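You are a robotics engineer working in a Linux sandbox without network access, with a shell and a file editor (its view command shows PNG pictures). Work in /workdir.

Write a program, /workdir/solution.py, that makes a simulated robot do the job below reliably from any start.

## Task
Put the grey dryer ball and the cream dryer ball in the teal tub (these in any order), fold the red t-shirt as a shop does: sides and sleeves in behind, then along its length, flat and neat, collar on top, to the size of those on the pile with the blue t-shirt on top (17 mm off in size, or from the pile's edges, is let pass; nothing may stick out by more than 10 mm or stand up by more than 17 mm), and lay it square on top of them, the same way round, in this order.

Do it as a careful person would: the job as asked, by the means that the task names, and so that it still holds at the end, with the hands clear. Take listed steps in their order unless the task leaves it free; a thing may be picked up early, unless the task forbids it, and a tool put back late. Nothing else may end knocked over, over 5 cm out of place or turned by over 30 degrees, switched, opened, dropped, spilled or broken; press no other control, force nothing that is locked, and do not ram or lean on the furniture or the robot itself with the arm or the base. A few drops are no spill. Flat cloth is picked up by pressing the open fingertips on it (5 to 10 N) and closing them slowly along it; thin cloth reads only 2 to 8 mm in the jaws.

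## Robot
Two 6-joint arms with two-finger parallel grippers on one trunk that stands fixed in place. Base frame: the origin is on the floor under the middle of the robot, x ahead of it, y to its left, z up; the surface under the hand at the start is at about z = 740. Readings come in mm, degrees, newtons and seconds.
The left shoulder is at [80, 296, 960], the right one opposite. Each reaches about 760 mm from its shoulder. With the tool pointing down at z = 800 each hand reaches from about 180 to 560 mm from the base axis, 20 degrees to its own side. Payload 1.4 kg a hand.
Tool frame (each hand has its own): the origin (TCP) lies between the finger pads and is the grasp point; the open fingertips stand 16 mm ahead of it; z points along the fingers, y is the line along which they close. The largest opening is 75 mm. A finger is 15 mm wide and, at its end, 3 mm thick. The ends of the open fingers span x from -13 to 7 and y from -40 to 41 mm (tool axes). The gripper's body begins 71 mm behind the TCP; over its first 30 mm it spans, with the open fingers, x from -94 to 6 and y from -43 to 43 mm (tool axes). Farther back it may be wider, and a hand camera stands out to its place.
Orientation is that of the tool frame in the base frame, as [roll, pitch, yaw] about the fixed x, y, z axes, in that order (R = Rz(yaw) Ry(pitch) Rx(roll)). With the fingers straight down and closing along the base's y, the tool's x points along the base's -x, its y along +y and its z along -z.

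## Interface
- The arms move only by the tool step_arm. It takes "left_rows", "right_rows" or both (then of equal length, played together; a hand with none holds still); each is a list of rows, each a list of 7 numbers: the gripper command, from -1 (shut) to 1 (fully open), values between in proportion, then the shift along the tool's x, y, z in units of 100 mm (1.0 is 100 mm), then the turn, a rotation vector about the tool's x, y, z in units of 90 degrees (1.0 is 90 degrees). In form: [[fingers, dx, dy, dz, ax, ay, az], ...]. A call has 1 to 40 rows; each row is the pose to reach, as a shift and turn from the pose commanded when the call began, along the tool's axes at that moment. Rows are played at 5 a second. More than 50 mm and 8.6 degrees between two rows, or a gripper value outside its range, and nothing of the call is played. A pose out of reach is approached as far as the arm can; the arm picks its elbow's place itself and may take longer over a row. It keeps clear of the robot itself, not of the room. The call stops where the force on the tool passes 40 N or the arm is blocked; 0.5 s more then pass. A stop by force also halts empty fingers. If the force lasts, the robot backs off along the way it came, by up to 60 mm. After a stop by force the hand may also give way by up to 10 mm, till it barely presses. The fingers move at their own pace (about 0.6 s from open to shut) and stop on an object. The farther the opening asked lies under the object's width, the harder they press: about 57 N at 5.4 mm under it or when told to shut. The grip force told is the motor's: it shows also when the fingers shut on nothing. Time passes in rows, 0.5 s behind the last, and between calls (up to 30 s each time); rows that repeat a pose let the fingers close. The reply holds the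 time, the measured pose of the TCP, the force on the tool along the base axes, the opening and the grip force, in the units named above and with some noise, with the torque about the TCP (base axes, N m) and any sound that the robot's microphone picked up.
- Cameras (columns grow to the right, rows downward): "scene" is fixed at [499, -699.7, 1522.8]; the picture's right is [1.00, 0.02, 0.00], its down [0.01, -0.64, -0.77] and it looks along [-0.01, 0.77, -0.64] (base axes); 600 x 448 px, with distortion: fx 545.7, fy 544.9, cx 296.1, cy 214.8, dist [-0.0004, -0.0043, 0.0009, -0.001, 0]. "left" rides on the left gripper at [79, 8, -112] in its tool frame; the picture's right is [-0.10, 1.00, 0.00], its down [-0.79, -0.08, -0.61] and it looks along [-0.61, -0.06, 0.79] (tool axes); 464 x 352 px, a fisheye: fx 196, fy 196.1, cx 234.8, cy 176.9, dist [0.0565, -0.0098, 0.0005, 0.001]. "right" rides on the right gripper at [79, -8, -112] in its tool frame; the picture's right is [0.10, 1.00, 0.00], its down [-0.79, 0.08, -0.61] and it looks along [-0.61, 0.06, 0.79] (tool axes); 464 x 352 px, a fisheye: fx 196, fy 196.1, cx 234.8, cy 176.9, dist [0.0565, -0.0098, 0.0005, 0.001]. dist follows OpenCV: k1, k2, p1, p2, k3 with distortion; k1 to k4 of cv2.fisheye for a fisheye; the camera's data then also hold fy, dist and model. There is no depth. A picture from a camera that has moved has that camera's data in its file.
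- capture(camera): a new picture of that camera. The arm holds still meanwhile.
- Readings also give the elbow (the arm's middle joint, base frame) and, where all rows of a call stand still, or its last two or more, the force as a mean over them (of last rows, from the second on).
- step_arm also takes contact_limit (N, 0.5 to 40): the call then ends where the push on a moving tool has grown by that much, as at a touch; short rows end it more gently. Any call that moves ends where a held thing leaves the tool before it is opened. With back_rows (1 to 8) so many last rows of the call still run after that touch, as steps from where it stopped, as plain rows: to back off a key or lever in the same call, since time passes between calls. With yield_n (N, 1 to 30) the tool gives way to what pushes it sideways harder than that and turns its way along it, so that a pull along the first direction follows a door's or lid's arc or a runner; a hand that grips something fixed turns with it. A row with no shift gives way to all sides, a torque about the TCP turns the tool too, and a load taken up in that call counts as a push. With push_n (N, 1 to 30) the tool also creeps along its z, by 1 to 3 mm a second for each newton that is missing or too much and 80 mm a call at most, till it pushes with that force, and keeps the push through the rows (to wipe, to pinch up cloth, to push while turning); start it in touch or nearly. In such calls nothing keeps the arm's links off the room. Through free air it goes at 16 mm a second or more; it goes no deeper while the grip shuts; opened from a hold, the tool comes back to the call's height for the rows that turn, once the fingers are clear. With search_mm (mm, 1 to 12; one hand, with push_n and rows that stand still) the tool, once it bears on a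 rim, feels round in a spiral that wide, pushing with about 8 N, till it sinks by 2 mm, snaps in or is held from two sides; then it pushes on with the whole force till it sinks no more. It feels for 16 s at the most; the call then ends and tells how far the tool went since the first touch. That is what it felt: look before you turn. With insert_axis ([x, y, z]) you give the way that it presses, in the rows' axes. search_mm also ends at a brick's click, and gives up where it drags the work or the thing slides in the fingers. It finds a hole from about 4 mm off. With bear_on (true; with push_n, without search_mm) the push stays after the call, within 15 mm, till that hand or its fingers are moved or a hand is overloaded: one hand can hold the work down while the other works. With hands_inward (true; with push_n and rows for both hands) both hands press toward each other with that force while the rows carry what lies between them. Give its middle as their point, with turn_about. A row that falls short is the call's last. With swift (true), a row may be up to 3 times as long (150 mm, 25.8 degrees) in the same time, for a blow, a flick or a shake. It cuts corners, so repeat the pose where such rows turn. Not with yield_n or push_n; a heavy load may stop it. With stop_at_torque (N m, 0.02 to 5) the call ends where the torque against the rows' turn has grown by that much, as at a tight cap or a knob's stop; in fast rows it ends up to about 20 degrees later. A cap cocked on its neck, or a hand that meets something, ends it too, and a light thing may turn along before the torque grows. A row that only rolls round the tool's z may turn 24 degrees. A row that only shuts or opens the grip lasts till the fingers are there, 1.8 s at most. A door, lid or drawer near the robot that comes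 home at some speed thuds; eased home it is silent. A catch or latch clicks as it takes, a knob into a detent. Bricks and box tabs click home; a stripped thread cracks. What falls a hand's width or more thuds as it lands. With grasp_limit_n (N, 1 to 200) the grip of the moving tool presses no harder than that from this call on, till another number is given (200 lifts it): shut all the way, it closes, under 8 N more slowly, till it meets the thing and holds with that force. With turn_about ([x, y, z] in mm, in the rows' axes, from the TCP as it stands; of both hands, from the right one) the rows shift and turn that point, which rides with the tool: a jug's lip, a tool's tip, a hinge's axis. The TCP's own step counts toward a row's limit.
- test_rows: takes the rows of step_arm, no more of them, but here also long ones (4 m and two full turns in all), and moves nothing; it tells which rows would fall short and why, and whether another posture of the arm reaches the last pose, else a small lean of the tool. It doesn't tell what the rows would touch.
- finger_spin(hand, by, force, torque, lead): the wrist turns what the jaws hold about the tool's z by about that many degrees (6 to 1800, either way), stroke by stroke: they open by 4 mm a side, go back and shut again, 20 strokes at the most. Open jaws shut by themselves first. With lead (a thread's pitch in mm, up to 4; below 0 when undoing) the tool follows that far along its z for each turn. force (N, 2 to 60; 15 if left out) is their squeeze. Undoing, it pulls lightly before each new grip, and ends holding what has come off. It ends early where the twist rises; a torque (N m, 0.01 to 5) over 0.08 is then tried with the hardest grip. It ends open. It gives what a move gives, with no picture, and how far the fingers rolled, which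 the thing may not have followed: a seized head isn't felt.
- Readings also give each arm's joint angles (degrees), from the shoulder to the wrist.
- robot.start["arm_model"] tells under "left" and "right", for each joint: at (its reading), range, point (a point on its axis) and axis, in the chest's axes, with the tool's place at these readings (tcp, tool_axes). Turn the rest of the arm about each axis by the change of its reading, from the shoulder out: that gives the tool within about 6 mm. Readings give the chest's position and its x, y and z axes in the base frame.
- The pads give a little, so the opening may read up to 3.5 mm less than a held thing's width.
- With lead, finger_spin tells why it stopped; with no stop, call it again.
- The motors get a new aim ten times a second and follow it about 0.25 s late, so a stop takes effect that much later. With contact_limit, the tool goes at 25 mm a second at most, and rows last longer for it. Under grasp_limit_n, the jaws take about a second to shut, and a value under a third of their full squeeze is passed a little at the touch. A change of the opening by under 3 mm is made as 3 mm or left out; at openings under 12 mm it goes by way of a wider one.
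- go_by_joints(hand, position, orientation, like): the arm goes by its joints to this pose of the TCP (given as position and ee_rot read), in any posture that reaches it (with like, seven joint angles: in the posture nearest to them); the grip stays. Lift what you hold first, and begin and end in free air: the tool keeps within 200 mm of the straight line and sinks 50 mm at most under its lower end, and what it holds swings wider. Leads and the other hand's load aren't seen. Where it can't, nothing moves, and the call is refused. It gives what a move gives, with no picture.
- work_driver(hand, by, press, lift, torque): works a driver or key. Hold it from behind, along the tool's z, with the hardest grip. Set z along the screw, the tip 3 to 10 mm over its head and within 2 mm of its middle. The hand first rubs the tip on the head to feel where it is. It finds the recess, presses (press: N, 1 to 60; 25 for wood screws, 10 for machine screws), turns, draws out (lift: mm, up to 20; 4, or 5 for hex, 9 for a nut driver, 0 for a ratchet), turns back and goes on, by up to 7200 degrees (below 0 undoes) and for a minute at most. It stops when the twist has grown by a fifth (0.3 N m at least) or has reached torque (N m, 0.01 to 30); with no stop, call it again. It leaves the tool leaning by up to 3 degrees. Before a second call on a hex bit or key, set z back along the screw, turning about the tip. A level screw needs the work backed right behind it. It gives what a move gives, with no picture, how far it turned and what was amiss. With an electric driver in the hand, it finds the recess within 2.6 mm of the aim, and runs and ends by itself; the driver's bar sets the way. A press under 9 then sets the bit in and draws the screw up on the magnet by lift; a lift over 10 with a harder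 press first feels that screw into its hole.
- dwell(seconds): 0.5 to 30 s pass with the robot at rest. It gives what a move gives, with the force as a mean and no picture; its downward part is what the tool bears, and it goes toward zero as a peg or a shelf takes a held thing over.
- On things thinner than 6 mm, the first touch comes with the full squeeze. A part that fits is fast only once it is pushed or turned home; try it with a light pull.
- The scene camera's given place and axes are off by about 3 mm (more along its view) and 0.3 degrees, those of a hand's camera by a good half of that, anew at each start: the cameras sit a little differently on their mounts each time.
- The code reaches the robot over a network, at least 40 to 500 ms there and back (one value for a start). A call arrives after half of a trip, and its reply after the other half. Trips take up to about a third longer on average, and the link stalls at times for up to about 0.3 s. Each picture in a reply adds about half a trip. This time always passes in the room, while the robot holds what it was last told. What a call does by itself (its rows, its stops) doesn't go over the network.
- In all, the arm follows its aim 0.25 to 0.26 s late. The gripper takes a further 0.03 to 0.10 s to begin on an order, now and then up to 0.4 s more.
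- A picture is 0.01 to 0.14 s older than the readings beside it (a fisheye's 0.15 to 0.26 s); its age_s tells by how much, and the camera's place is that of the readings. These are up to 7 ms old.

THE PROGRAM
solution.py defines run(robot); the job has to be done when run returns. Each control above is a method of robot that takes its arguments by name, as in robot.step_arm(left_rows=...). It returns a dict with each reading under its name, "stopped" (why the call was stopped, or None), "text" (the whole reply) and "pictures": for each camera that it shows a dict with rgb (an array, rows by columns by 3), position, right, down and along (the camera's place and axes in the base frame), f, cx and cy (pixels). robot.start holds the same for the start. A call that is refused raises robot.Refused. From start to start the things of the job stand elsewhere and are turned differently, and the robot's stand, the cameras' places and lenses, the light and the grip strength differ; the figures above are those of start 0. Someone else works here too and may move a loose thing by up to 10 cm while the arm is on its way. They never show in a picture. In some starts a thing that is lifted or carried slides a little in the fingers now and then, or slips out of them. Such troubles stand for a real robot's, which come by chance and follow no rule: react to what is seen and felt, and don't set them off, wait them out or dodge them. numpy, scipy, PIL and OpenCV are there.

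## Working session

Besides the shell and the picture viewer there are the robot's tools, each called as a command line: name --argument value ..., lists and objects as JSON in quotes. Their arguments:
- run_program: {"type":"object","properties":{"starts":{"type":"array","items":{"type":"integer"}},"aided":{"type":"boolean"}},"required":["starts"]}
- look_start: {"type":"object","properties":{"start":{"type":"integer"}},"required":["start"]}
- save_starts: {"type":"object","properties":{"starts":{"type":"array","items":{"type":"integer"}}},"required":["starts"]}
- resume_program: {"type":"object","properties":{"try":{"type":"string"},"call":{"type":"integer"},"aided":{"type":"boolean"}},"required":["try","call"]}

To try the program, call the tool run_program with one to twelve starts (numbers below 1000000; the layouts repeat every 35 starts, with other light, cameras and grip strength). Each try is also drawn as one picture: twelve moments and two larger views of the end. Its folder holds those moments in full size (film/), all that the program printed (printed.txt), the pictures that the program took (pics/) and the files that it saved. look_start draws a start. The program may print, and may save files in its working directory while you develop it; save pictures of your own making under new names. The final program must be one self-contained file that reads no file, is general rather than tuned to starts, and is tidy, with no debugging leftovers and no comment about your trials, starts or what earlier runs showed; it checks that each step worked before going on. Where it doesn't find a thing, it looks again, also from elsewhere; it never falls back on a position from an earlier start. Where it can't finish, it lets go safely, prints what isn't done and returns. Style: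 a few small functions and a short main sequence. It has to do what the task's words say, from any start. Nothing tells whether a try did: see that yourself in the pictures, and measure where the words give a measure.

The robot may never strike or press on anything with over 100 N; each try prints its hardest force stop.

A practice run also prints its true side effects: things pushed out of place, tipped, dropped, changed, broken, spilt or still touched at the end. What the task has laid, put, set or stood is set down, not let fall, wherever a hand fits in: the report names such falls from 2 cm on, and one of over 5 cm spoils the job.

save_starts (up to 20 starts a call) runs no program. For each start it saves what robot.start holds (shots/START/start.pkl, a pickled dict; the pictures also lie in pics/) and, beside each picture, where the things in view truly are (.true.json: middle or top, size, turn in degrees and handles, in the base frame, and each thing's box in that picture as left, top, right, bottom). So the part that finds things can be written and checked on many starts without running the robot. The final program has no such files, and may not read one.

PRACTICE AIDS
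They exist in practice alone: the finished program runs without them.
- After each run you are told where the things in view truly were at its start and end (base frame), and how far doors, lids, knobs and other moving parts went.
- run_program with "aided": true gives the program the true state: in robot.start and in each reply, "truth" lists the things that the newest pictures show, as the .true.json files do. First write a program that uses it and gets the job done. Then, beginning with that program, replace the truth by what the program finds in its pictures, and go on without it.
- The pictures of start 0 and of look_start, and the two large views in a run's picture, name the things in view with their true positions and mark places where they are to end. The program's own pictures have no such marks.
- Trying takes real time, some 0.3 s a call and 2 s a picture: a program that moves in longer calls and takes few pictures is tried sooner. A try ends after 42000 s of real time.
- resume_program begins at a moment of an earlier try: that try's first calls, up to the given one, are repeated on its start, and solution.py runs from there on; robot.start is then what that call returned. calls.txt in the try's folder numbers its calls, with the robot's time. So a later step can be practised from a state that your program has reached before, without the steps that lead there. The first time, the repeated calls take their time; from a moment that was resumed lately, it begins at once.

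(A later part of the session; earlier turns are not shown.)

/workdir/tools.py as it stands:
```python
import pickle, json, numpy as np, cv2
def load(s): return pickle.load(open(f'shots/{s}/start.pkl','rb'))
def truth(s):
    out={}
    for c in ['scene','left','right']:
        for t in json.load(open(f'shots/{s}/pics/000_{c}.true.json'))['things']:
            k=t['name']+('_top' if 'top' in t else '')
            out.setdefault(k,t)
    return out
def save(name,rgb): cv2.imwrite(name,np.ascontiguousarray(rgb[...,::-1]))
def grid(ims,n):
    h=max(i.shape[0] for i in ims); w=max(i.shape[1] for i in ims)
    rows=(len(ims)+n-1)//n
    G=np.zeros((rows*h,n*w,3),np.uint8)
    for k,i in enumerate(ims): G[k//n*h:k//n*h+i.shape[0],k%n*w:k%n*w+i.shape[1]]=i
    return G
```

View /workdir/v/all0.png

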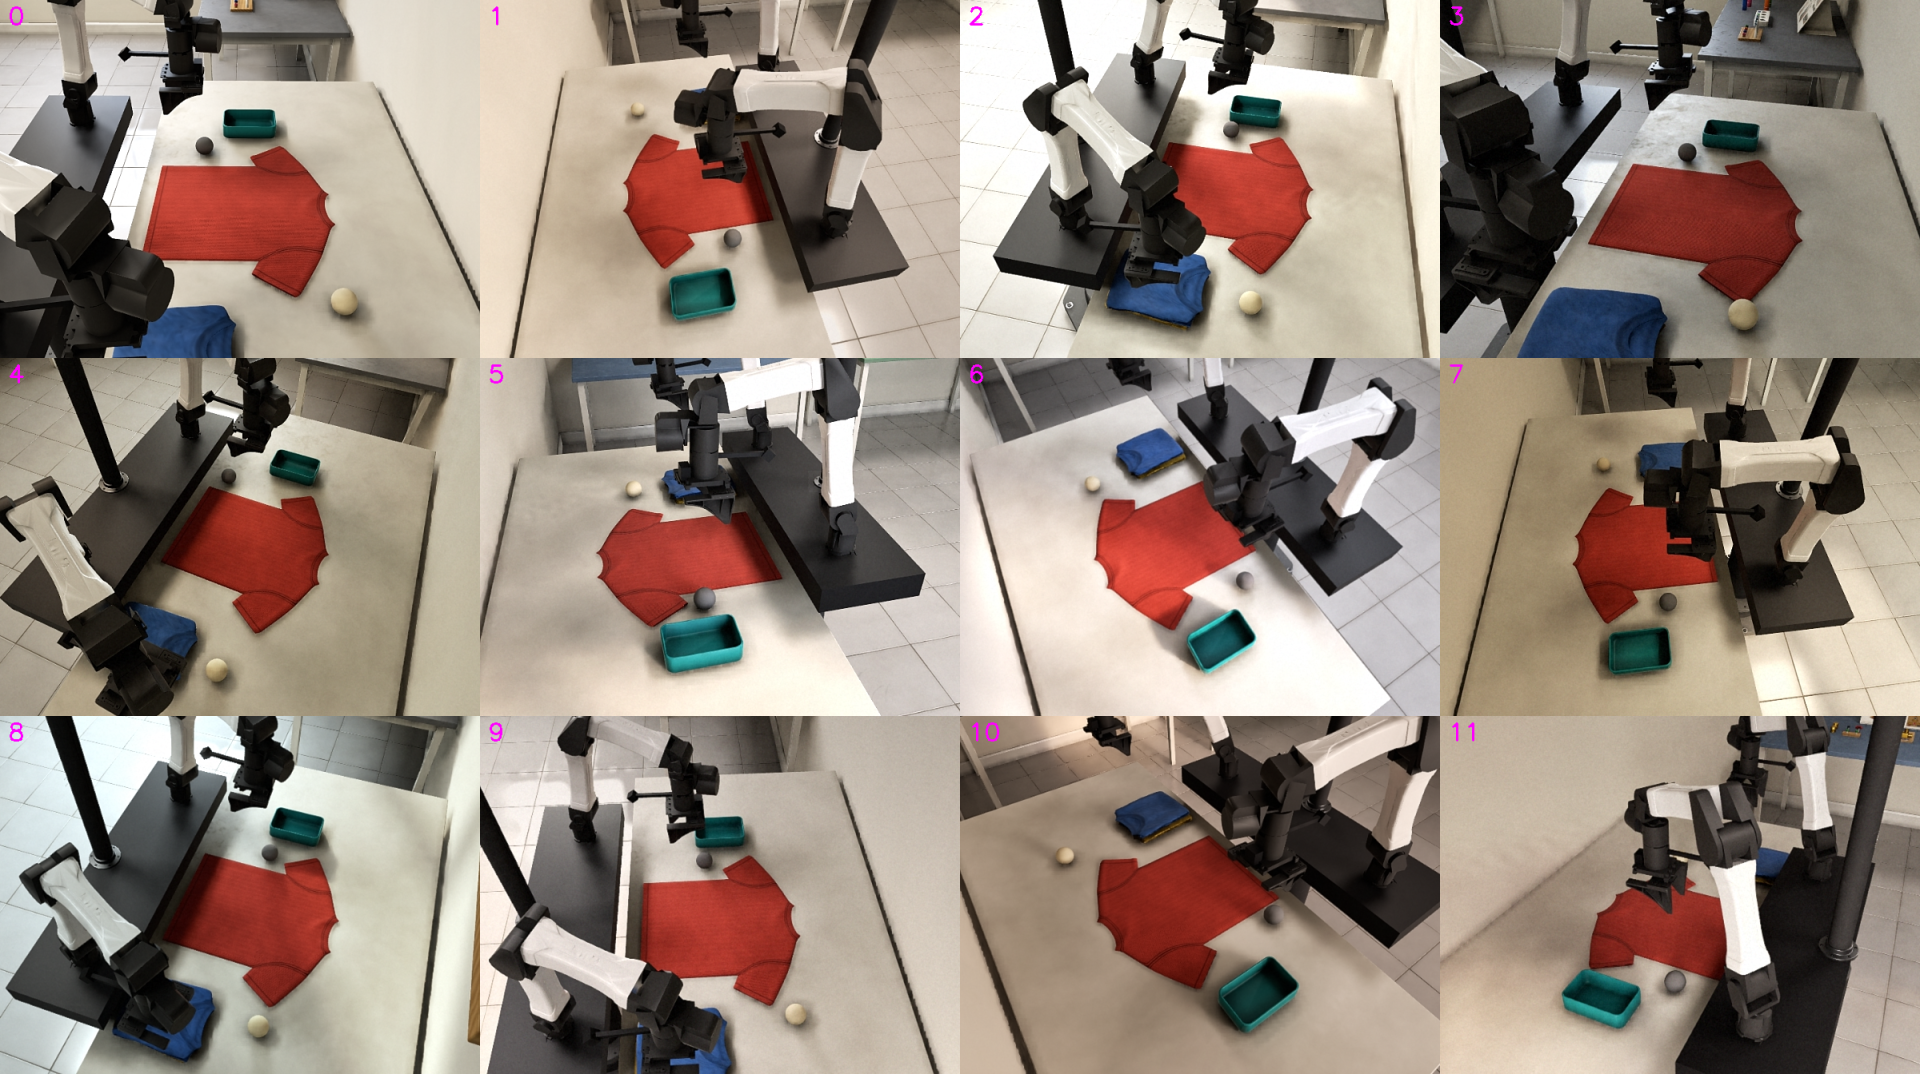

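```bash
cd /workdir; tail -n +120 v/list.txt | sed 's/\.0//g; s/\[52, 52, 49\]//; s/None None//'
```

```text
17 cam [ 618.4  555.2 1677.6] L [266.1, 454.9, 995] R [356.9, -166.1, 952.7] [0.1, -0.1, 960.2]
    grey dryer ball [296, 147, 764]  -125 [740, 789]  
    cream dryer ball [619, -357, 764]  -89 [740, 789]  
    red t-shirt [456, -70, 742]   [[224, -237, 742], [225, 96, 742], [571, 182, 743], [571, -323, 743]] [659, -70, 742]
    folded blue t-shirt [336, -433, 771] [189, 229, 21] -87 [761, 782]  
    folded yellow t-shirt [335, -429, 750] [189, 229, 21] -90 [738, 762]  
    teal tub [470, 280, 762] [100, 160, 45] -90 [740, 785]  
18 cam [ 752.8  854.7 1860. ] L [244.9, 483.5, 988.2] R [266.2, -59.2, 952.7] [0.1, 0.1, 959.8]
    grey dryer ball [443, 239, 764]  -64 [740, 789]  
    cream dryer ball [611, -406, 764]  -10 [740, 789]  
    red t-shirt [506, 30, 742]   [[274, -137, 742], [275, 196, 742], [621, 282, 743], [621, -223, 743]] [709, 30, 742]
    folded blue t-shirt [396, -331, 771] [189, 229, 21] -89 [761, 782]  
    folded yellow t-shirt [394, -328, 750] [189, 229, 21] -92 [738, 762]  
    teal tub [520, 380, 762] [100, 160, 45] -90 [740, 785]  
19 cam [ 648.2  814.4 1361.4] L [311, 239.7, 1015.1] R [301.4, -390.6, 948.7] [0.1, -0, 960]
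    grey dryer ball [341, 332, 764]  -97 [740, 789]  
    cream dryer ball [581, -208, 764]  -102 [740, 789]  
    red t-shirt [406, 80, 742]   [[174, -87, 742], [175, 246, 742], [521, 332, 743], [521, -173, 743]] [609, 80, 742]
    folded blue t-shirt [288, -283, 771] [189, 229, 21] -89 [761, 782]  
    folded yellow t-shirt [286, -280, 750] [189, 229, 21] -91 [738, 762]  
    teal tub [420, 430, 762] [100, 160, 45] -90 [740, 785]  
20 cam [ 725.5  821.  1782.7] L [342.9, 199, 953.2] R [358.5, -163.6, 952.7] [-0, -0, 959.9]
    grey dryer ball [279, 193, 764]  -88 [740, 789]  
    cream dryer ball [476, -408, 764]  -123 [740, 789]  
    red t-shirt [406, -20, 742]   [[174, -187, 742], [175, 146, 742], [521, 232, 743], [521, -273, 743]] [609, -20, 742]
    teal tub [420, 330, 762] [100, 160, 45] -90 [740, 785]  
    folded blue t-shirt [284, -393, 771] [189, 229, 21] -90 [761, 782]  
    folded yellow t-shirt [282, -390, 750] [189, 229, 21] -92 [738, 762]  
21 cam [ 778.5  861.7 1667.6] L [311.4, 117.7, 953.2] R [255.4, -92.1, 1007.4] [0.2, 0.1, 960]
    grey dryer ball [367, 169, 764]  -113 [740, 789]  
    cream dryer ball [394, -300, 764]  -102 [740, 789]  
    red t-shirt [456, -70, 742]   [[224, -237, 742], [225, 96, 742], [571, 182, 743], [571, -323, 743]] [659, -70, 742]
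    teal tub [470, 280, 762] [100, 160, 45] -90 [740, 785]  
22 cam [ 738.   651.9 1353.2] L [303.4, 141.9, 1007.7] R [317.7, -532.9, 955.1] [-0, 0.1, 960]
    grey dryer ball [432, 159, 764]  -87 [740, 789]  
    cream dryer ball [599, -388, 764]  -55 [740, 789]  
    red t-shirt [456, -70, 742]   [[224, -237, 742], [225, 96, 742], [571, 182, 743], [571, -323, 743]] [659, -70, 742]
    folded blue t-shirt [328, -426, 771] [189, 229, 21] -89 [761, 782]  
    folded yellow t-shirt [327, -423, 750] [189, 229, 21] -92 [738, 762]  
    teal tub [470, 280, 762] [100, 160, 45] -90 [740, 785]  
23 cam [ 773.1  618.3 1382.9] L [353.8, 173.5, 953] R [315, -105.3, 953] [0.1, 0.1, 960]
    grey dryer ball [311, 214, 764]  -118 [740, 789]  
    cream dryer ball [502, -330, 764]  121 [740, 789]  
    red t-shirt [406, -20, 742]   [[174, -187, 742], [175, 146, 742], [521, 232, 743], [521, -273, 743]] [609, -20, 742]
    teal tub [420, 330, 762] [100, 160, 45] -90 [740, 785]  
    folded blue t-shirt [283, -366, 771] [189, 229, 21] -89 [761, 782]  
    folded yellow t-shirt [281, -362, 750] [189, 229, 21] -91 [738, 762]  
24 cam [ 335.7 -695.8 1575. ] L [296, 157, 1005.1] R [273, -447.7, 985] [-0, 0.1, 960]
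    grey dryer ball [341, 223, 764]  -117 [740, 789]  
    cream dryer ball [491, -365, 764]  79 [740, 789]  
    red t-shirt [406, -20, 742]   [[174, -187, 742], [175, 146, 742], [521, 232, 743], [521, -273, 743]] [609, -20, 742]
    folded blue t-shirt [297, -371, 771] [189, 229, 21] -91 [761, 782]  
    folded yellow t-shirt [295, -370, 750] [189, 229, 21] -94 [738, 762]  
    teal tub [420, 330, 762] [100, 160, 45] -90 [740, 785]  
25 cam [ 771.9  838.  1817.8] L [322.1, 228.9, 1014.8] R [288.5, -424.2, 950.3] [-0, 0, 960.1]
    grey dryer ball [349, 272, 764]  -58 [740, 789]  
    cream dryer ball [537, -288, 764]  -110 [740, 789]  
    red t-shirt [456, 30, 742]   [[224, -137, 742], [225, 196, 742], [571, 282, 743], [571, -223, 743]] [659, 30, 742]
    folded blue t-shirt [338, -333, 771] [189, 229, 21] -89 [761, 782]  
    folded yellow t-shirt [336, -330, 750] [189, 229, 21] -91 [738, 762]  
    teal tub [470, 380, 762] [100, 160, 45] -90 [740, 785]  
26 cam [ 622.6  561.5 1566.6] L [298.4, 148.9, 992.1] R [321.1, -87.5, 953.1] [0, -0, 959.9]
    grey dryer ball [372, 187, 764]  -74 [740, 789]  
    cream dryer ball [404, -240, 764]  -57 [740, 789]  
    red t-shirt [456, -20, 742]   [[225, -187, 742], [225, 146, 742], [571, 232, 743], [571, -272, 743]] [659, -20, 742]
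    teal tub [470, 330, 762] [100, 160, 45] -90 [740, 785]  
    folded blue t-shirt [336, -424, 771] [189, 229, 21] -90 [761, 782]  
    folded yellow t-shirt [334, -422, 750] [189, 229, 21] -93 [738, 762]  
27 cam [ 510.  -688.3 1665.3] L [309.9, 122.4, 953.4] R [247.8, -481.1, 997.8] [-0.1, 0.1, 960.1]
    grey dryer ball [372, 171, 764]  -69 [740, 789]  
    cream dryer ball [623, -522, 764]  90 [740, 789]  
    red t-shirt [456, -70, 742]   [[224, -237, 742], [225, 96, 742], [571, 182, 743], [571, -323, 743]] [659, -70, 742]
    folded blue t-shirt [333, -407, 771] [189, 229, 21] -90 [761, 782]  
    folded yellow t-shirt [331, -404, 750] [189, 229, 21] -92 [738, 762]  
    teal tub [470, 280, 762] [100, 160, 45] -90 [740, 785]  
28 cam [ 717.6 -544.8 1666.7] L [362.7, 160.7, 953.2] R [336.8, -511.7, 954.7] [0.1, 0.1, 959.9]
    grey dryer ball [293, 182, 764]  -81 [740, 789]  
    cream dryer ball [580, -367, 764]  75 [740, 789]  
    red t-shirt [456, -20, 742]   [[224, -187, 742], [225, 146, 742], [571, 232, 743], [571, -273, 743]] [659, -20, 742]
    folded blue t-shirt [338, -383, 771] [189, 229, 21] -89 [761, 782]  
    folded yellow t-shirt [336, -380, 750] [189, 229, 21] -91 [738, 762]  
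    teal tub [470, 330, 762] [100, 160, 45] -90 [740, 785]  
29 cam [ 761.7  494.7 1589.3] L [282.7, 431.5, 951.8] R [327.8, -219.8, 953.3] [-0, -0, 959.9]
    grey dryer ball [380, 117, 764]  -74 [740, 789]  
    cream dryer ball [545, -423, 764]  -102 [740, 789]  
    red t-shirt [406, -120, 742]   [[174, -287, 742], [175, 46, 742], [521, 132, 743], [521, -373, 743]] [609, -120, 742]
    teal tub [420, 230, 762] [100, 160, 45] -90 [740, 785]  
    folded blue t-shirt [287, -531, 771] [189, 229, 21] -90 [761, 782]  
    folded yellow t-shirt [285, -529, 750] [189, 229, 21] -93 [738, 762]  
30 cam [ 625.3 1028.9 1522.6] L [310.1, 122.7, 953.2] R [302.9, -140.4, 1022.3] [0.1, 0.1, 960.2]
    grey dryer ball [345, 143, 764]  -103 [740, 789]  
    cream dryer ball [627, -351, 764]  -172 [740, 789]  
    red t-shirt [456, -70, 742]   [[224, -237, 742], [225, 96, 742], [571, 182, 743], [571, -323, 743]] [659, -70, 742]
    teal tub [470, 280, 762] [100, 160, 45] -90 [740, 785]  
    folded blue t-shirt [335, -468, 771] [189, 229, 21] -88 [761, 782]  
    folded yellow t-shirt [334, -464, 750] [189, 229, 21] -90 [738, 762]  
31 cam [ 682.   587.8 1651.1] L [333.5, 515.7, 954.9] R [320, -529.7, 952.2] [-0.2, 0.1, 960]
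    grey dryer ball [426, 162, 764]  -98 [740, 789]  
    cream dryer ball [616, -376, 764]  -88 [740, 789]  
    red t-shirt [506, -70, 742]   [[274, -237, 742], [275, 96, 742], [621, 182, 743], [621, -323, 743]] [709, -70, 742]
    folded blue t-shirt [388, -433, 771] [189, 229, 21] -89 [761, 782]  
    folded yellow t-shirt [386, -430, 750] [189, 229, 21] -91 [738, 762]  
    teal tub [520, 280, 762] [100, 160, 45] -90 [740, 785]  
32 cam [ 818.8  619.7 1503.9] L [339.4, 200.2, 952.9] R [286.8, -428.4, 993.6] [-0.1, 0.2, 960.1]
    grey dryer ball [438, 266, 764]  -101 [740, 789]  
    cream dryer ball [585, -289, 764]  -108 [740, 789]  
    red t-shirt [506, 30, 742]   [[274, -137, 742], [275, 196, 742], [621, 282, 743], [621, -223, 743]] [709, 30, 742]
    folded blue t-shirt [388, -341, 771] [189, 229, 21] -90 [761, 782]  
    folded yellow t-shirt [386, -338, 750] [189, 229, 21] -93 [738, 762]  
    teal tub [520, 380, 762] [100, 160, 45] -90 [740, 785]  
33 cam [ 814.2  773.3 1385.5] L [315.8, 534.6, 954.9] R [337.2, -510.2, 953.4] [0.1, 0.1, 960.2]
    grey dryer ball [452, 217, 764]  -110 [740, 789]  
    cream dryer ball [576, -381, 764]  -170 [740, 789]  
    red t-shirt [506, -20, 742]   [[274, -187, 742], [275, 146, 742], [621, 232, 743], [621, -273, 743]] [709, -20, 742]
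    folded blue t-shirt [384, -412, 771] [189, 229, 21] -92 [761, 782]  
    folded yellow t-shirt [382, -411, 750] [189, 229, 21] -95 [738, 762]  
    teal tub [520, 330, 762] [100, 160, 45] -90 [740, 785]  
34 cam [ 640.6  823.  1382.2] L [326.4, 224.3, 952.1] R [299.2, -401.4, 950.8] [-0.1, 0.1, 960]
    grey dryer ball [381, 307, 764]  -101 [740, 789]  
    cream dryer ball [596, -221, 764]  -157 [740, 789]  
    red t-shirt [456, 80, 742]   [[224, -87, 742], [225, 246, 742], [571, 332, 743], [571, -173, 743]] [659, 80, 742]
    folded blue t-shirt [340, -261, 771] [189, 229, 21] -90 [761, 782]  
    folded yellow t-shirt [338, -259, 750] [189, 229, 21] -92 [738, 762]  
    teal tub [470, 430, 762] [100, 160, 45] -90 [740, 785]  
```

View /workdir/v/all1.png

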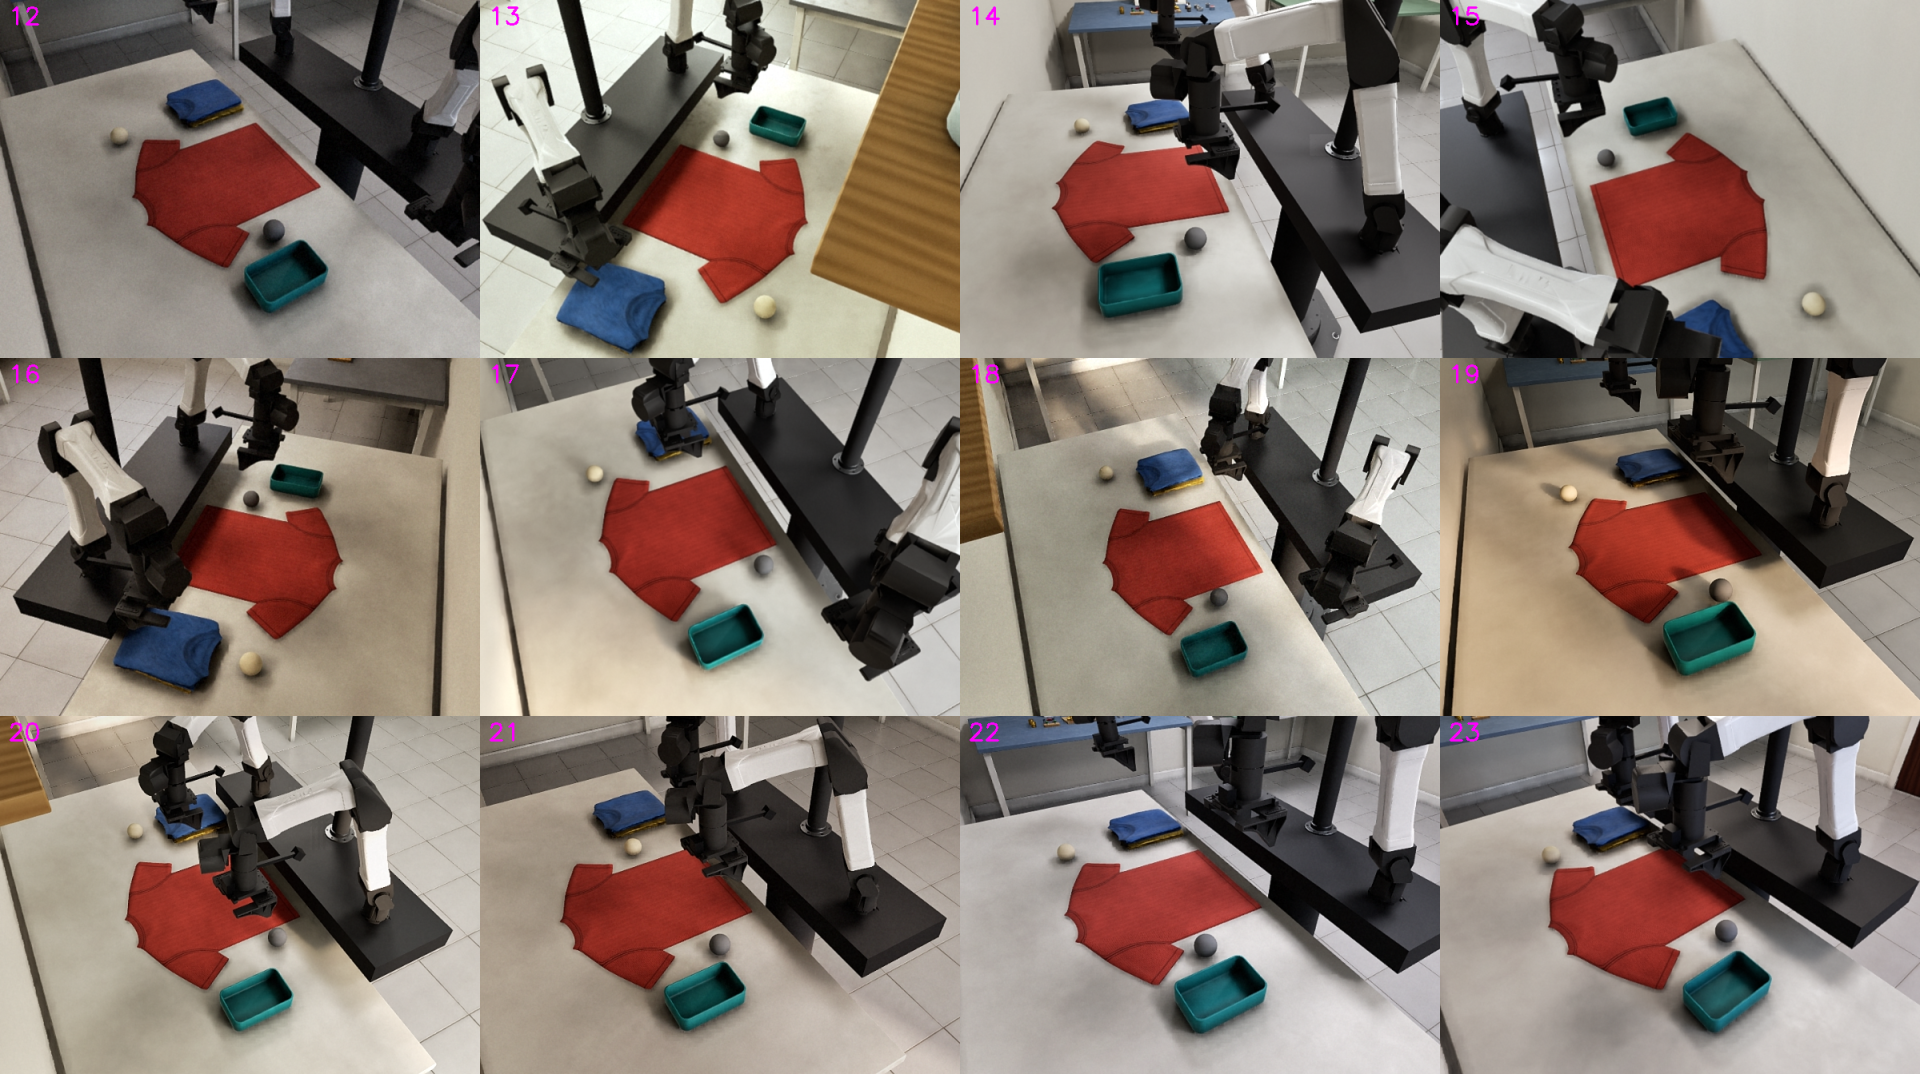

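View /workdir/v/all2.png

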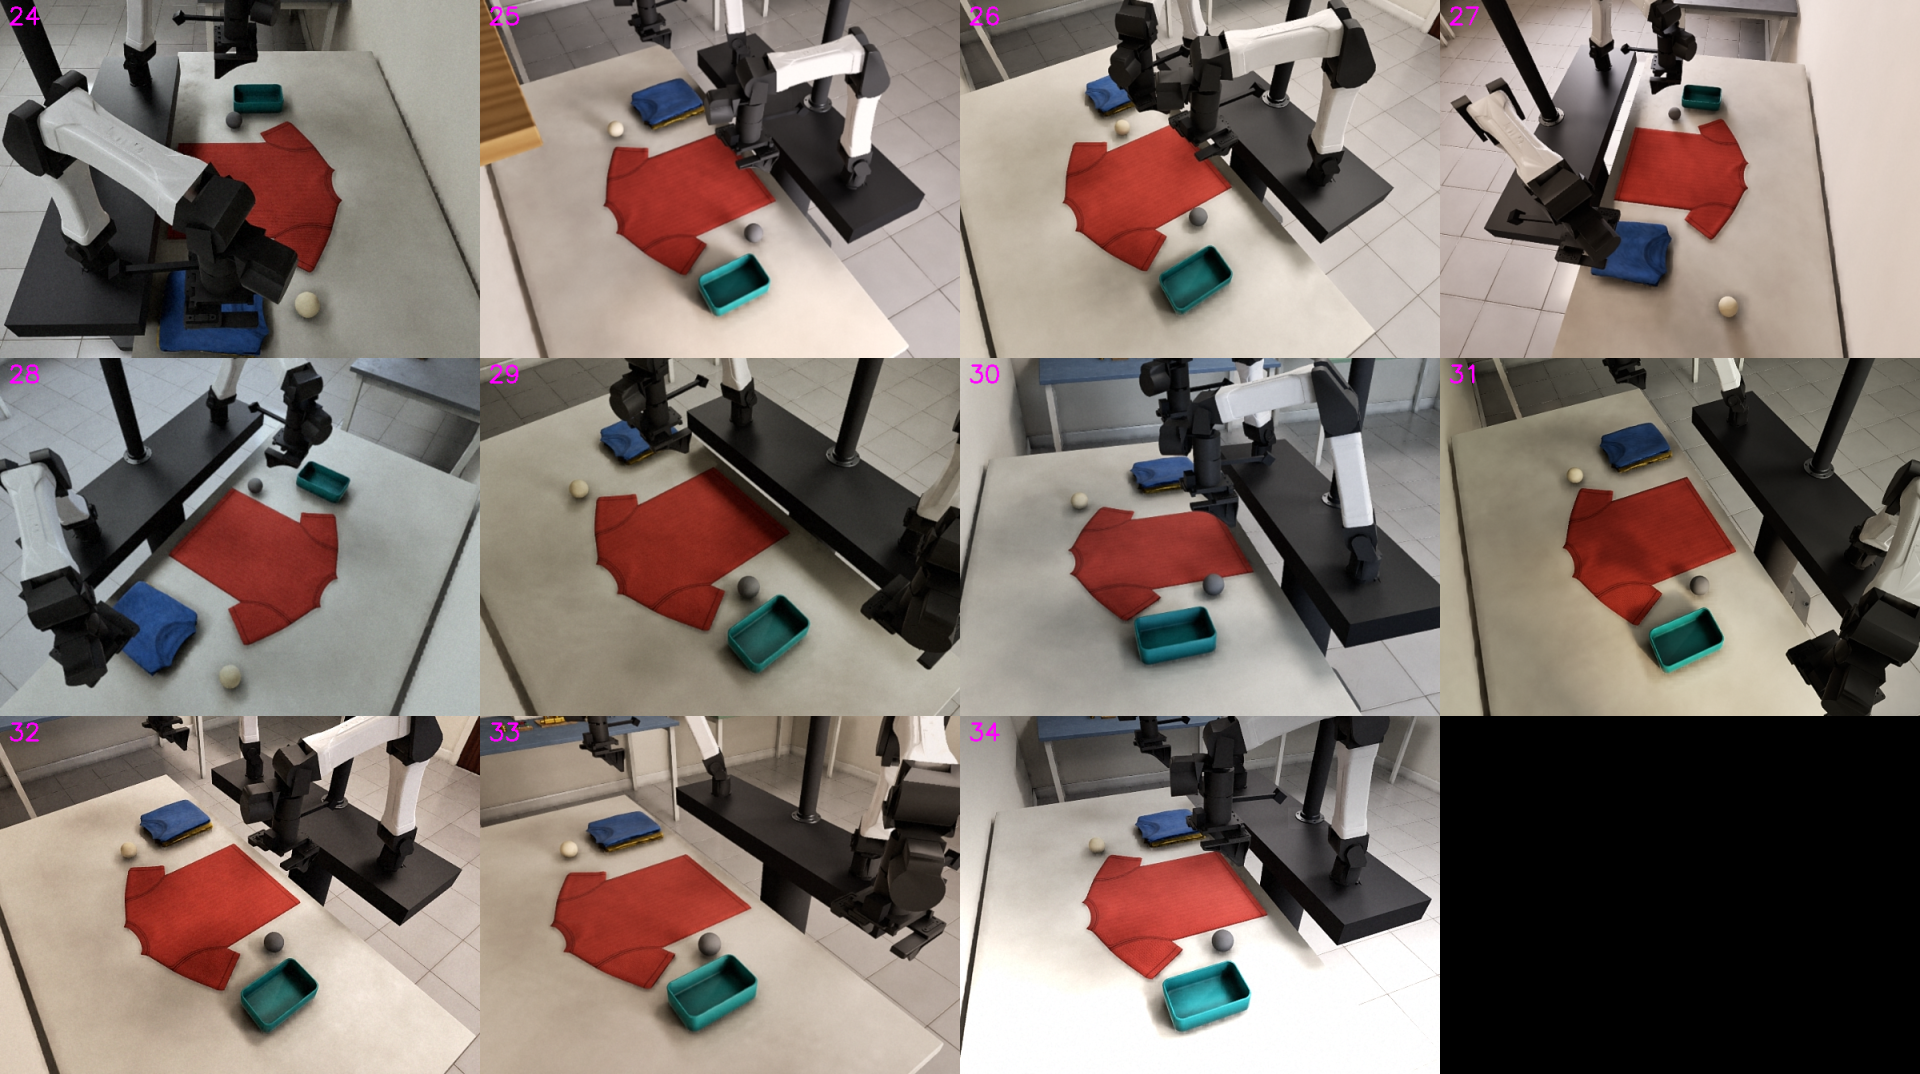

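```bash
cd /workdir; cat >> tools.py <<'EOF'
def project(p,P):
    P=np.asarray(P,float); d=P-np.asarray(p['position'])
    x,y,z=d@np.asarray(p['right']),d@np.asarray(p['down']),d@np.asarray(p['along'])
    k=p['dist']
    if p['model']=='fisheye':
        r=np.hypot(x,y)+1e-9; t=np.arctan2(r,z); t2=t*t
        s=t*(1+t2*(k[0]+t2*(k[1]+t2*(k[2]+t2*k[3]))))/r
        u,v=x*s,y*s
    else:
        x,y=x/z,y/z; r2=x*x+y*y; s=1+r2*(k[0]+r2*(k[1]+r2*k[4]))
        u=x*s+2*k[2]*x*y+k[3]*(r2+2*x*x); v=y*s+k[2]*(r2+2*y*y)+2*k[3]*x*y
    return np.stack([p['cx']+p['f']*u,p['cy']+p['fy']*v],-1)
def ortho(p,x0,x1,y0,y1,z=742,res=1.0):
    xs=np.arange(x1,x0,-res); ys=np.arange(y1,y0,-res)
    X,Y=np.meshgrid(xs,ys,indexing='ij')
    uv=project(p,np.stack([X,Y,np.full_like(X,z,dtype=float)],-1)).astype(np.float32)
    return cv2.remap(p['rgb'],uv[...,0],uv[...,1],cv2.INTER_CUBIC)
EOF
python3 -c "
from tools import *
ims=[]
for s in [3,32,13,31]:
    d=load(s); T=truth(s); c=T['red t-shirt']['centre']
    im=ortho(d['pictures']['scene'],c[0]-300,c[0]+300,c[1]-520,c[1]+420)
    for k in range(-500,500,50):
        cv2.line(im,(420-k,0),(420-k,8),(255,0,255)); cv2.line(im,(0,300-k),(8,300-k),(255,0,255))
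    for q in T['red t-shirt']['own_corners']+[T['red t-shirt']['neck']]:
        cv2.circle(im,(int(c[1]+420-q[1]),int(c[0]+300-q[0])),3,(0,255,0),1)
    ims.append(im)
save('v/o.png',grid(ims,2))
"
```

```text
(no output)
```

View /workdir/v/o.png

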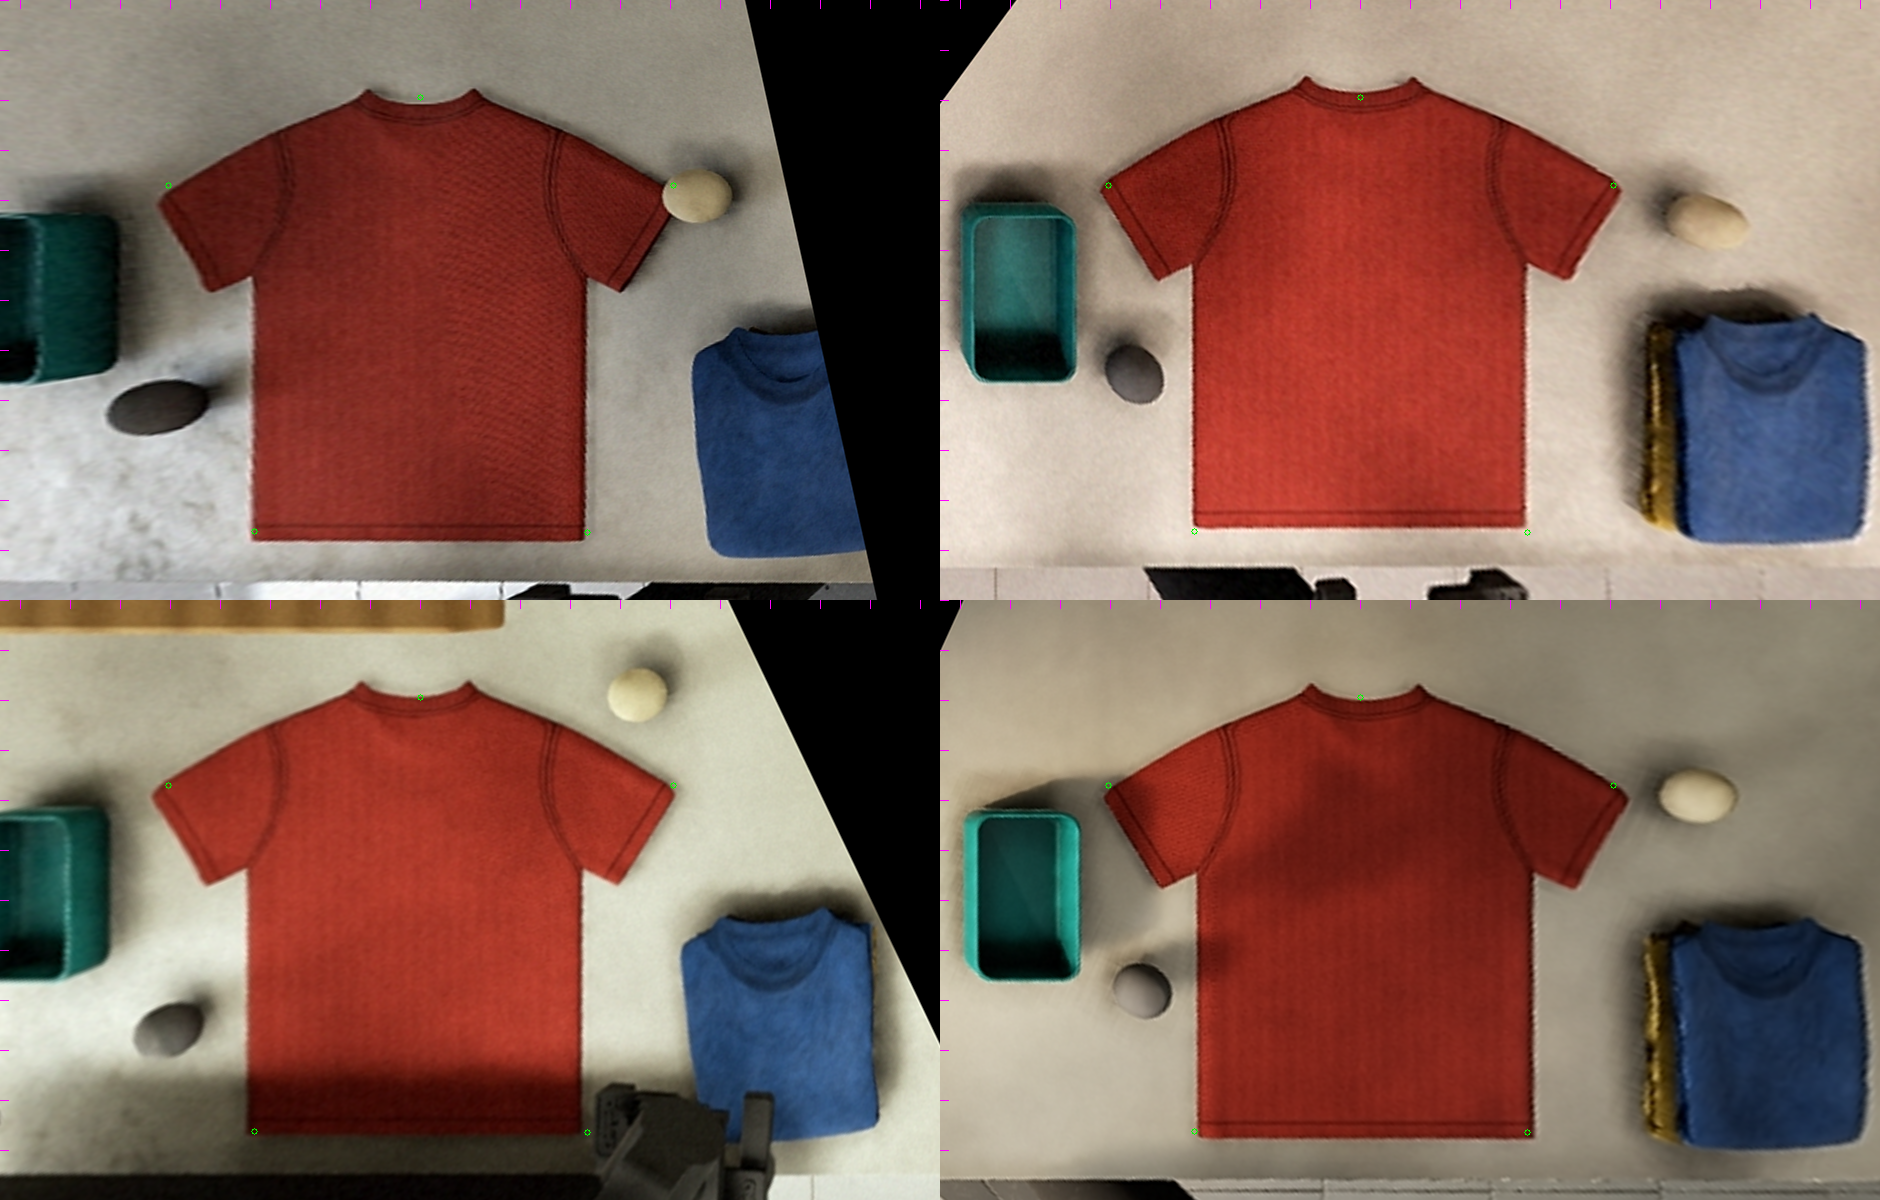

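```bash
cd /workdir; cat > kin.py <<'EOF'
import numpy as np
from scipy.spatial.transform import Rotation as Rot
from tools import load
def fk(m,q):
    R=np.eye(3); t=np.zeros(3); pts=[]
    for j in range(7):
        a=np.array(m['axis'][j]); p=np.array(m['point'][j])
        pts.append(R@p+t)
        if not a.any(): continue
        Rj=Rot.from_rotvec(a/np.linalg.norm(a)*np.radians(q[j]-m['at'][j])).as_matrix()
        t=t+R@(p-Rj@p); R=R@Rj
    return R@np.array(m['tcp'])+t+[0,0,960], R@np.array(m['tool_axes']).T, np.array(pts)+[0,0,960]
if __name__=='__main__':
    np.set_printoptions(precision=2,suppress=True)
    for s in (0,12):
      for h in ('left','right'):
        m=load(s)['arm_model'][h]
        print(m['range'])
        for q in ([0,0,0,90,0,90,0],[0,0,0,90,90,90,0],[10,0,0,90,90,100,0],[0,0,0,90,90,90,20]):
            p,R,pts=fk(m,q); print(h,q,p,R.T.round(2).tolist()); 
            if q[4]==90 and q[0]==0 and q[6]==0: print(pts)
EOF
python3 kin.py
```

```text
[[-148.0, 173.0], [-88.0, 118.0], [0.0, 0.0], [2.0, 175.0], [-88.0, 88.0], [2.0, 178.0], [-118.0, 118.0]]
left [0, 0, 0, 90, 0, 90, 0] [ 565.28  300.05 1239.93] [[-0.0, 0.0, -1.0], [-0.0, 1.0, 0.0], [1.0, 0.0, -0.0]]
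left [0, 0, 0, 90, 90, 90, 0] [ 281.01  300.03 1043.69] [[-1.0, -0.0, 0.0], [-0.0, 1.0, -0.0], [-0.0, -0.0, -1.0]]
[[  60.    300.    919.1 ]
 [  80.04  299.94  960.  ]
 [  80.04  299.94  960.  ]
 [  80.04  299.97 1224.04]
 [ 325.03  300.03 1283.94]
 [ 364.53  299.98 1209.94]
 [ 325.07  299.99 1174.64]]
left [10, 0, 0, 90, 90, 100, 0] [ 282.67  290.08 1046.22] [[-0.98, 0.17, 0.0], [0.17, 0.97, 0.17], [0.03, 0.17, -0.98]]
left [0, 0, 0, 90, 90, 90, 20] [ 283.66  284.97 1043.69] [[-0.94, -0.34, 0.0], [-0.34, 0.94, 0.0], [-0.0, -0.0, -1.0]]
[[-148.0, 173.0], [-88.0, 118.0], [0.0, 0.0], [2.0, 175.0], [-88.0, 88.0], [2.0, 178.0], [-118.0, 118.0]]
right [0, 0, 0, 90, 0, 90, 0] [ 565.3  -300.01 1239.97] [[-0.0, -0.0, -1.0], [0.0, 1.0, 0.0], [1.0, -0.0, -0.0]]
right [0, 0, 0, 90, 90, 90, 0] [ 280.95 -299.99 1043.74] [[-1.0, 0.0, 0.0], [0.0, 1.0, 0.0], [-0.0, 0.0, -1.0]]
[[  60.   -300.    919.1 ]
 [  79.97 -299.98  960.  ]
 [  79.97 -299.98  960.  ]
 [  80.02 -300.   1224.03]
 [ 325.01 -300.01 1284.04]
 [ 364.44 -300.02 1209.99]
 [ 324.98 -299.97 1174.74]]
right [10, 0, 0, 90, 90, 100, 0] [ 282.6  -290.06 1046.26] [[-0.98, -0.17, 0.0], [-0.17, 0.97, -0.17], [0.03, -0.17, -0.98]]
right [0, 0, 0, 90, 90, 90, 20] [ 283.59 -284.93 1043.74] [[-0.94, 0.34, 0.0], [0.34, 0.94, -0.0], [-0.0, 0.0, -1.0]]
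[[-148.0, 173.0], [-88.0, 118.0], [0.0, 0.0], [2.0, 175.0], [-88.0, 88.0], [2.0, 178.0], [-118.0, 118.0]]
left [0, 0, 0, 90, 0, 90, 0] [ 565.26  300.08 1239.99] [[0.0, -0.0, -1.0], [-0.0, 1.0, -0.0], [1.0, 0.0, 0.0]]
left [0, 0, 0, 90, 90, 90, 0] [ 281.05  300.08 1043.71] [[-1.0, -0.0, -0.0], [-0.0, 1.0, 0.0], [0.0, 0.0, -1.0]]
[[  60.    300.    919.1 ]
 [  80.01  299.94  960.  ]
 [  80.01  299.94  960.  ]
 [  79.97  300.   1223.96]
 [ 325.01  300.   1283.96]
 [ 364.54  300.03 1210.03]
 [ 324.97  300.02 1174.65]]
left [10, 0, 0, 90, 90, 100, 0] [ 282.72  290.14 1046.24] [[-0.98, 0.17, -0.0], [0.17, 0.97, 0.17], [0.03, 0.17, -0.98]]
left [0, 0, 0, 90, 90, 90, 20] [ 283.68  285.05 1043.71] [[-0.94, -0.34, -0.0], [-0.34, 0.94, 0.0], [0.0, 0.0, -1.0]]
[[-148.0, 173.0], [-88.0, 118.0], [0.0, 0.0], [2.0, 175.0], [-88.0, 88.0], [2.0, 178.0], [-118.0, 118.0]]
right [0, 0, 0, 90, 0, 90, 0] [ 565.31 -300.02 1240.04] [[0.0, -0.0, -1.0], [-0.0, 1.0, -0.0], [1.0, 0.0, 0.0]]
right [0, 0, 0, 90, 90, 90, 0] [ 281.   -300.03 1043.72] [[-1.0, -0.0, -0.0], [-0.0, 1.0, -0.0], [0.0, -0.0, -1.0]]
[[  60.   -300.    919.1 ]
 [  79.95 -299.99  960.  ]
 [  79.95 -299.99  960.  ]
 [  79.97 -299.96 1224.03]
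 [ 324.99 -300.   1284.03]
 [ 364.48 -300.03 1210.05]
 [ 324.98 -299.97 1174.73]]
right [10, 0, 0, 90, 90, 100, 0] [ 282.67 -290.1  1046.25] [[-0.98, -0.17, -0.0], [-0.17, 0.97, -0.17], [0.03, -0.17, -0.98]]
right [0, 0, 0, 90, 90, 90, 20] [ 283.64 -284.98 1043.72] [[-0.94, 0.34, -0.0], [0.34, 0.94, 0.0], [0.0, -0.0, -1.0]]
```

```bash
cd /workdir; mkdir -p dev; cat > dev/lib0.py <<'EOF'
import time
import numpy as np
import cv2
from scipy.spatial.transform import Rotation as Rot, Slerp
np.set_printoptions(precision=1, suppress=True, linewidth=200)
SIDE = {"left": 1, "right": -1}
DOWN = np.diag([-1.0, 1.0, -1.0])

def rz(d): return Rot.from_euler("z", d, degrees=True).as_matrix()
def tool(yaw=0, tilt=0, roll=0):
    """heading yaw, leaning outward by tilt, rolled about own z"""
    return rz(yaw) @ Rot.from_euler("y", -tilt, degrees=True).as_matrix() @ rz(roll) @ DOWN

def joints(hand, p, R):
    W = np.asarray(p, float) - 166.3 * R[:, 2] - 44 * R[:, 0]
    d = W - [60, 300 * SIDE[hand], 960]
    psi = np.arctan2(d[1], d[0])
    M = rz(-np.degrees(psi)) @ R
    phi = np.arctan2(-M[2, 2], M[0, 2])
    a, b = np.hypot(d[0], d[1]) - 20 - 74 * np.cos(phi), d[2] + 74 * np.sin(phi)
    D = np.hypot(a, b)
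    c = (D * D - 264 ** 2 - 252.24 ** 2) / (2 * 264 * 252.24)
    e = np.arccos(np.clip(c, -1, 1))
    q1 = np.arctan2(a, b) - np.arctan2(252.24 * np.sin(e), 264 + 252.24 * np.cos(e))
    q3 = e + np.radians(13.76)
    q4 = phi - q1 - q3 + np.pi / 2
    q5 = np.arcsin(M[1, 2])
    x0 = np.array([-np.sin(phi), 0, -np.cos(phi)])
    q6 = np.arctan2(M[:, 1] @ x0, M[:, 0] @ x0)
    return np.degrees([psi, q1, q3, q4, q5, q6]), D

class Rig:
    def __init__(s, robot):
        s.robot = robot; s.last = robot.start
        s.p = {}; s.R = {}; s.g = {}
        for h in SIDE:
            s.sync(h); s.g[h] = 1.0
        s.t0 = time.time()
    def pose(s, h):
        return np.array(s.last[h + "_position"], float), Rot.from_euler("xyz", s.last[h + "_ee_rot"], degrees=True).as_matrix()
    def sync(s, h):
        s.p[h], s.R[h] = s.pose(h)
    def log(s, tag, hs=SIDE):
        r = s.last
        for h in hs:
            p, R = s.pose(h)
            print(f"[{r['clock']:.1f}|{time.time()-s.t0:.0f}] {tag} {h} at {p} err {p - s.p[h]} rot {np.degrees(Rot.from_matrix(R @ s.R[h].T).as_rotvec())} F {np.array(r[h+'_wrist_force'])} w {r[h+'_width']} gf {r[h+'_grasp_force']} stop {r['stopped']}", flush=True)
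    def play(s, paths, tag="", **kw):
        """paths: hand -> list of (p,R,g)"""
        n = max(len(v) for v in paths.values())
        paths = {h: list(v) + [v[-1]] * (n - len(v)) for h, v in paths.items()}
        for i in range(0, n, 40):
            rows = {}
            for h, v in paths.items():
                rows[h + "_rows"] = [[float(g), *map(float, s.R[h].T @ (np.asarray(p) - s.p[h]) / 100), *map(float, Rot.from_matrix(s.R[h].T @ R).as_rotvec() / (np.pi / 2))] for p, R, g in v[i:i + 40]]
            s.last = s.robot.step_arm(**rows, **kw)
            for h, v in paths.items():
                p, R, g = v[i:i + 40][-1]
                s.p[h], s.R[h], s.g[h] = np.array(p, float), R, g
            s.log(tag, paths)
            if s.last["stopped"]:
                print(s.last["text"])
                for h in paths: s.sync(h)
                return False
        return True
    def line(s, h, p=None, R=None, g=None, n=None, step=40, frm=None):
        p0, R0, g0 = frm if frm else (s.p[h], s.R[h], s.g[h])
        p = p0 if p is None else np.asarray(p, float); R = R0 if R is None else R; g = g0 if g is None else g
        rv = Rot.from_matrix(R0.T @ R).as_rotvec()
        n = n or int(max(1, np.ceil(np.linalg.norm(p - p0) / step), np.ceil(np.degrees(np.linalg.norm(rv)) / 8)))
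        return [(p0 + (p - p0) * t, R0 @ Rot.from_rotvec(rv * t).as_matrix(), g0 + (g - g0) * t) for t in np.arange(1, n + 1) / n]
    def go(s, h, p=None, R=None, g=None, n=None, step=40, tag="go", **kw):
        return s.play({h: s.line(h, p, R, g, n, step)}, tag, **kw)
    def shot(s, cam):
        r = s.robot.capture(camera=cam)
        return r
EOF
cat > dev/e1.py <<'EOF'
def run(robot):
    r = Rig(robot)
    T = {t['name']: t for t in robot.start['truth']}
    c = np.array(T['red t-shirt']['own_corners'][1])
    h = 'left'
    print(joints(h, *r.pose(h)), r.last['left_joint angles'])
    p = c + [35, -20, 0]
    R = tool(0, 0)
    r.go(h, [p[0], p[1], 800], R)
    print(r.last['text'], list(r.last['pictures']))
    r.go(h, [p[0], p[1], 775], R, step=10)
    x = r.shot('left'); print(x['text'], x.keys())
    r.go(h, [p[0], p[1], 745], R, step=5, contact_limit=5)
    print(r.last['text'])
    r.go(h, n=5, push_n=7, tag='push')
    print(r.last['text'])
    r.shot('left')
    r.go(h, g=-1, n=12, push_n=7, tag='close')
    print(r.last['text'])
    r.shot('left')
    r.sync(h)
    r.go(h, r.p[h] + [0, -10, 60], step=10)
    r.shot('left'); r.shot('scene')
    r.go(h, r.p[h] + [0, -60, 10], step=10)
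    r.go(h, r.p[h] + [0, -50, -50], step=10)
    r.shot('left'); r.shot('scene')
    r.go(h, g=0, n=4)
    r.go(h, r.p[h] + [0, 0, 150], step=20)
    r.shot('left'); x = r.shot('scene')
    print(x['truth'])
EOF
cat dev/lib0.py dev/e1.py > solution.py
```

```text
(no output)
```

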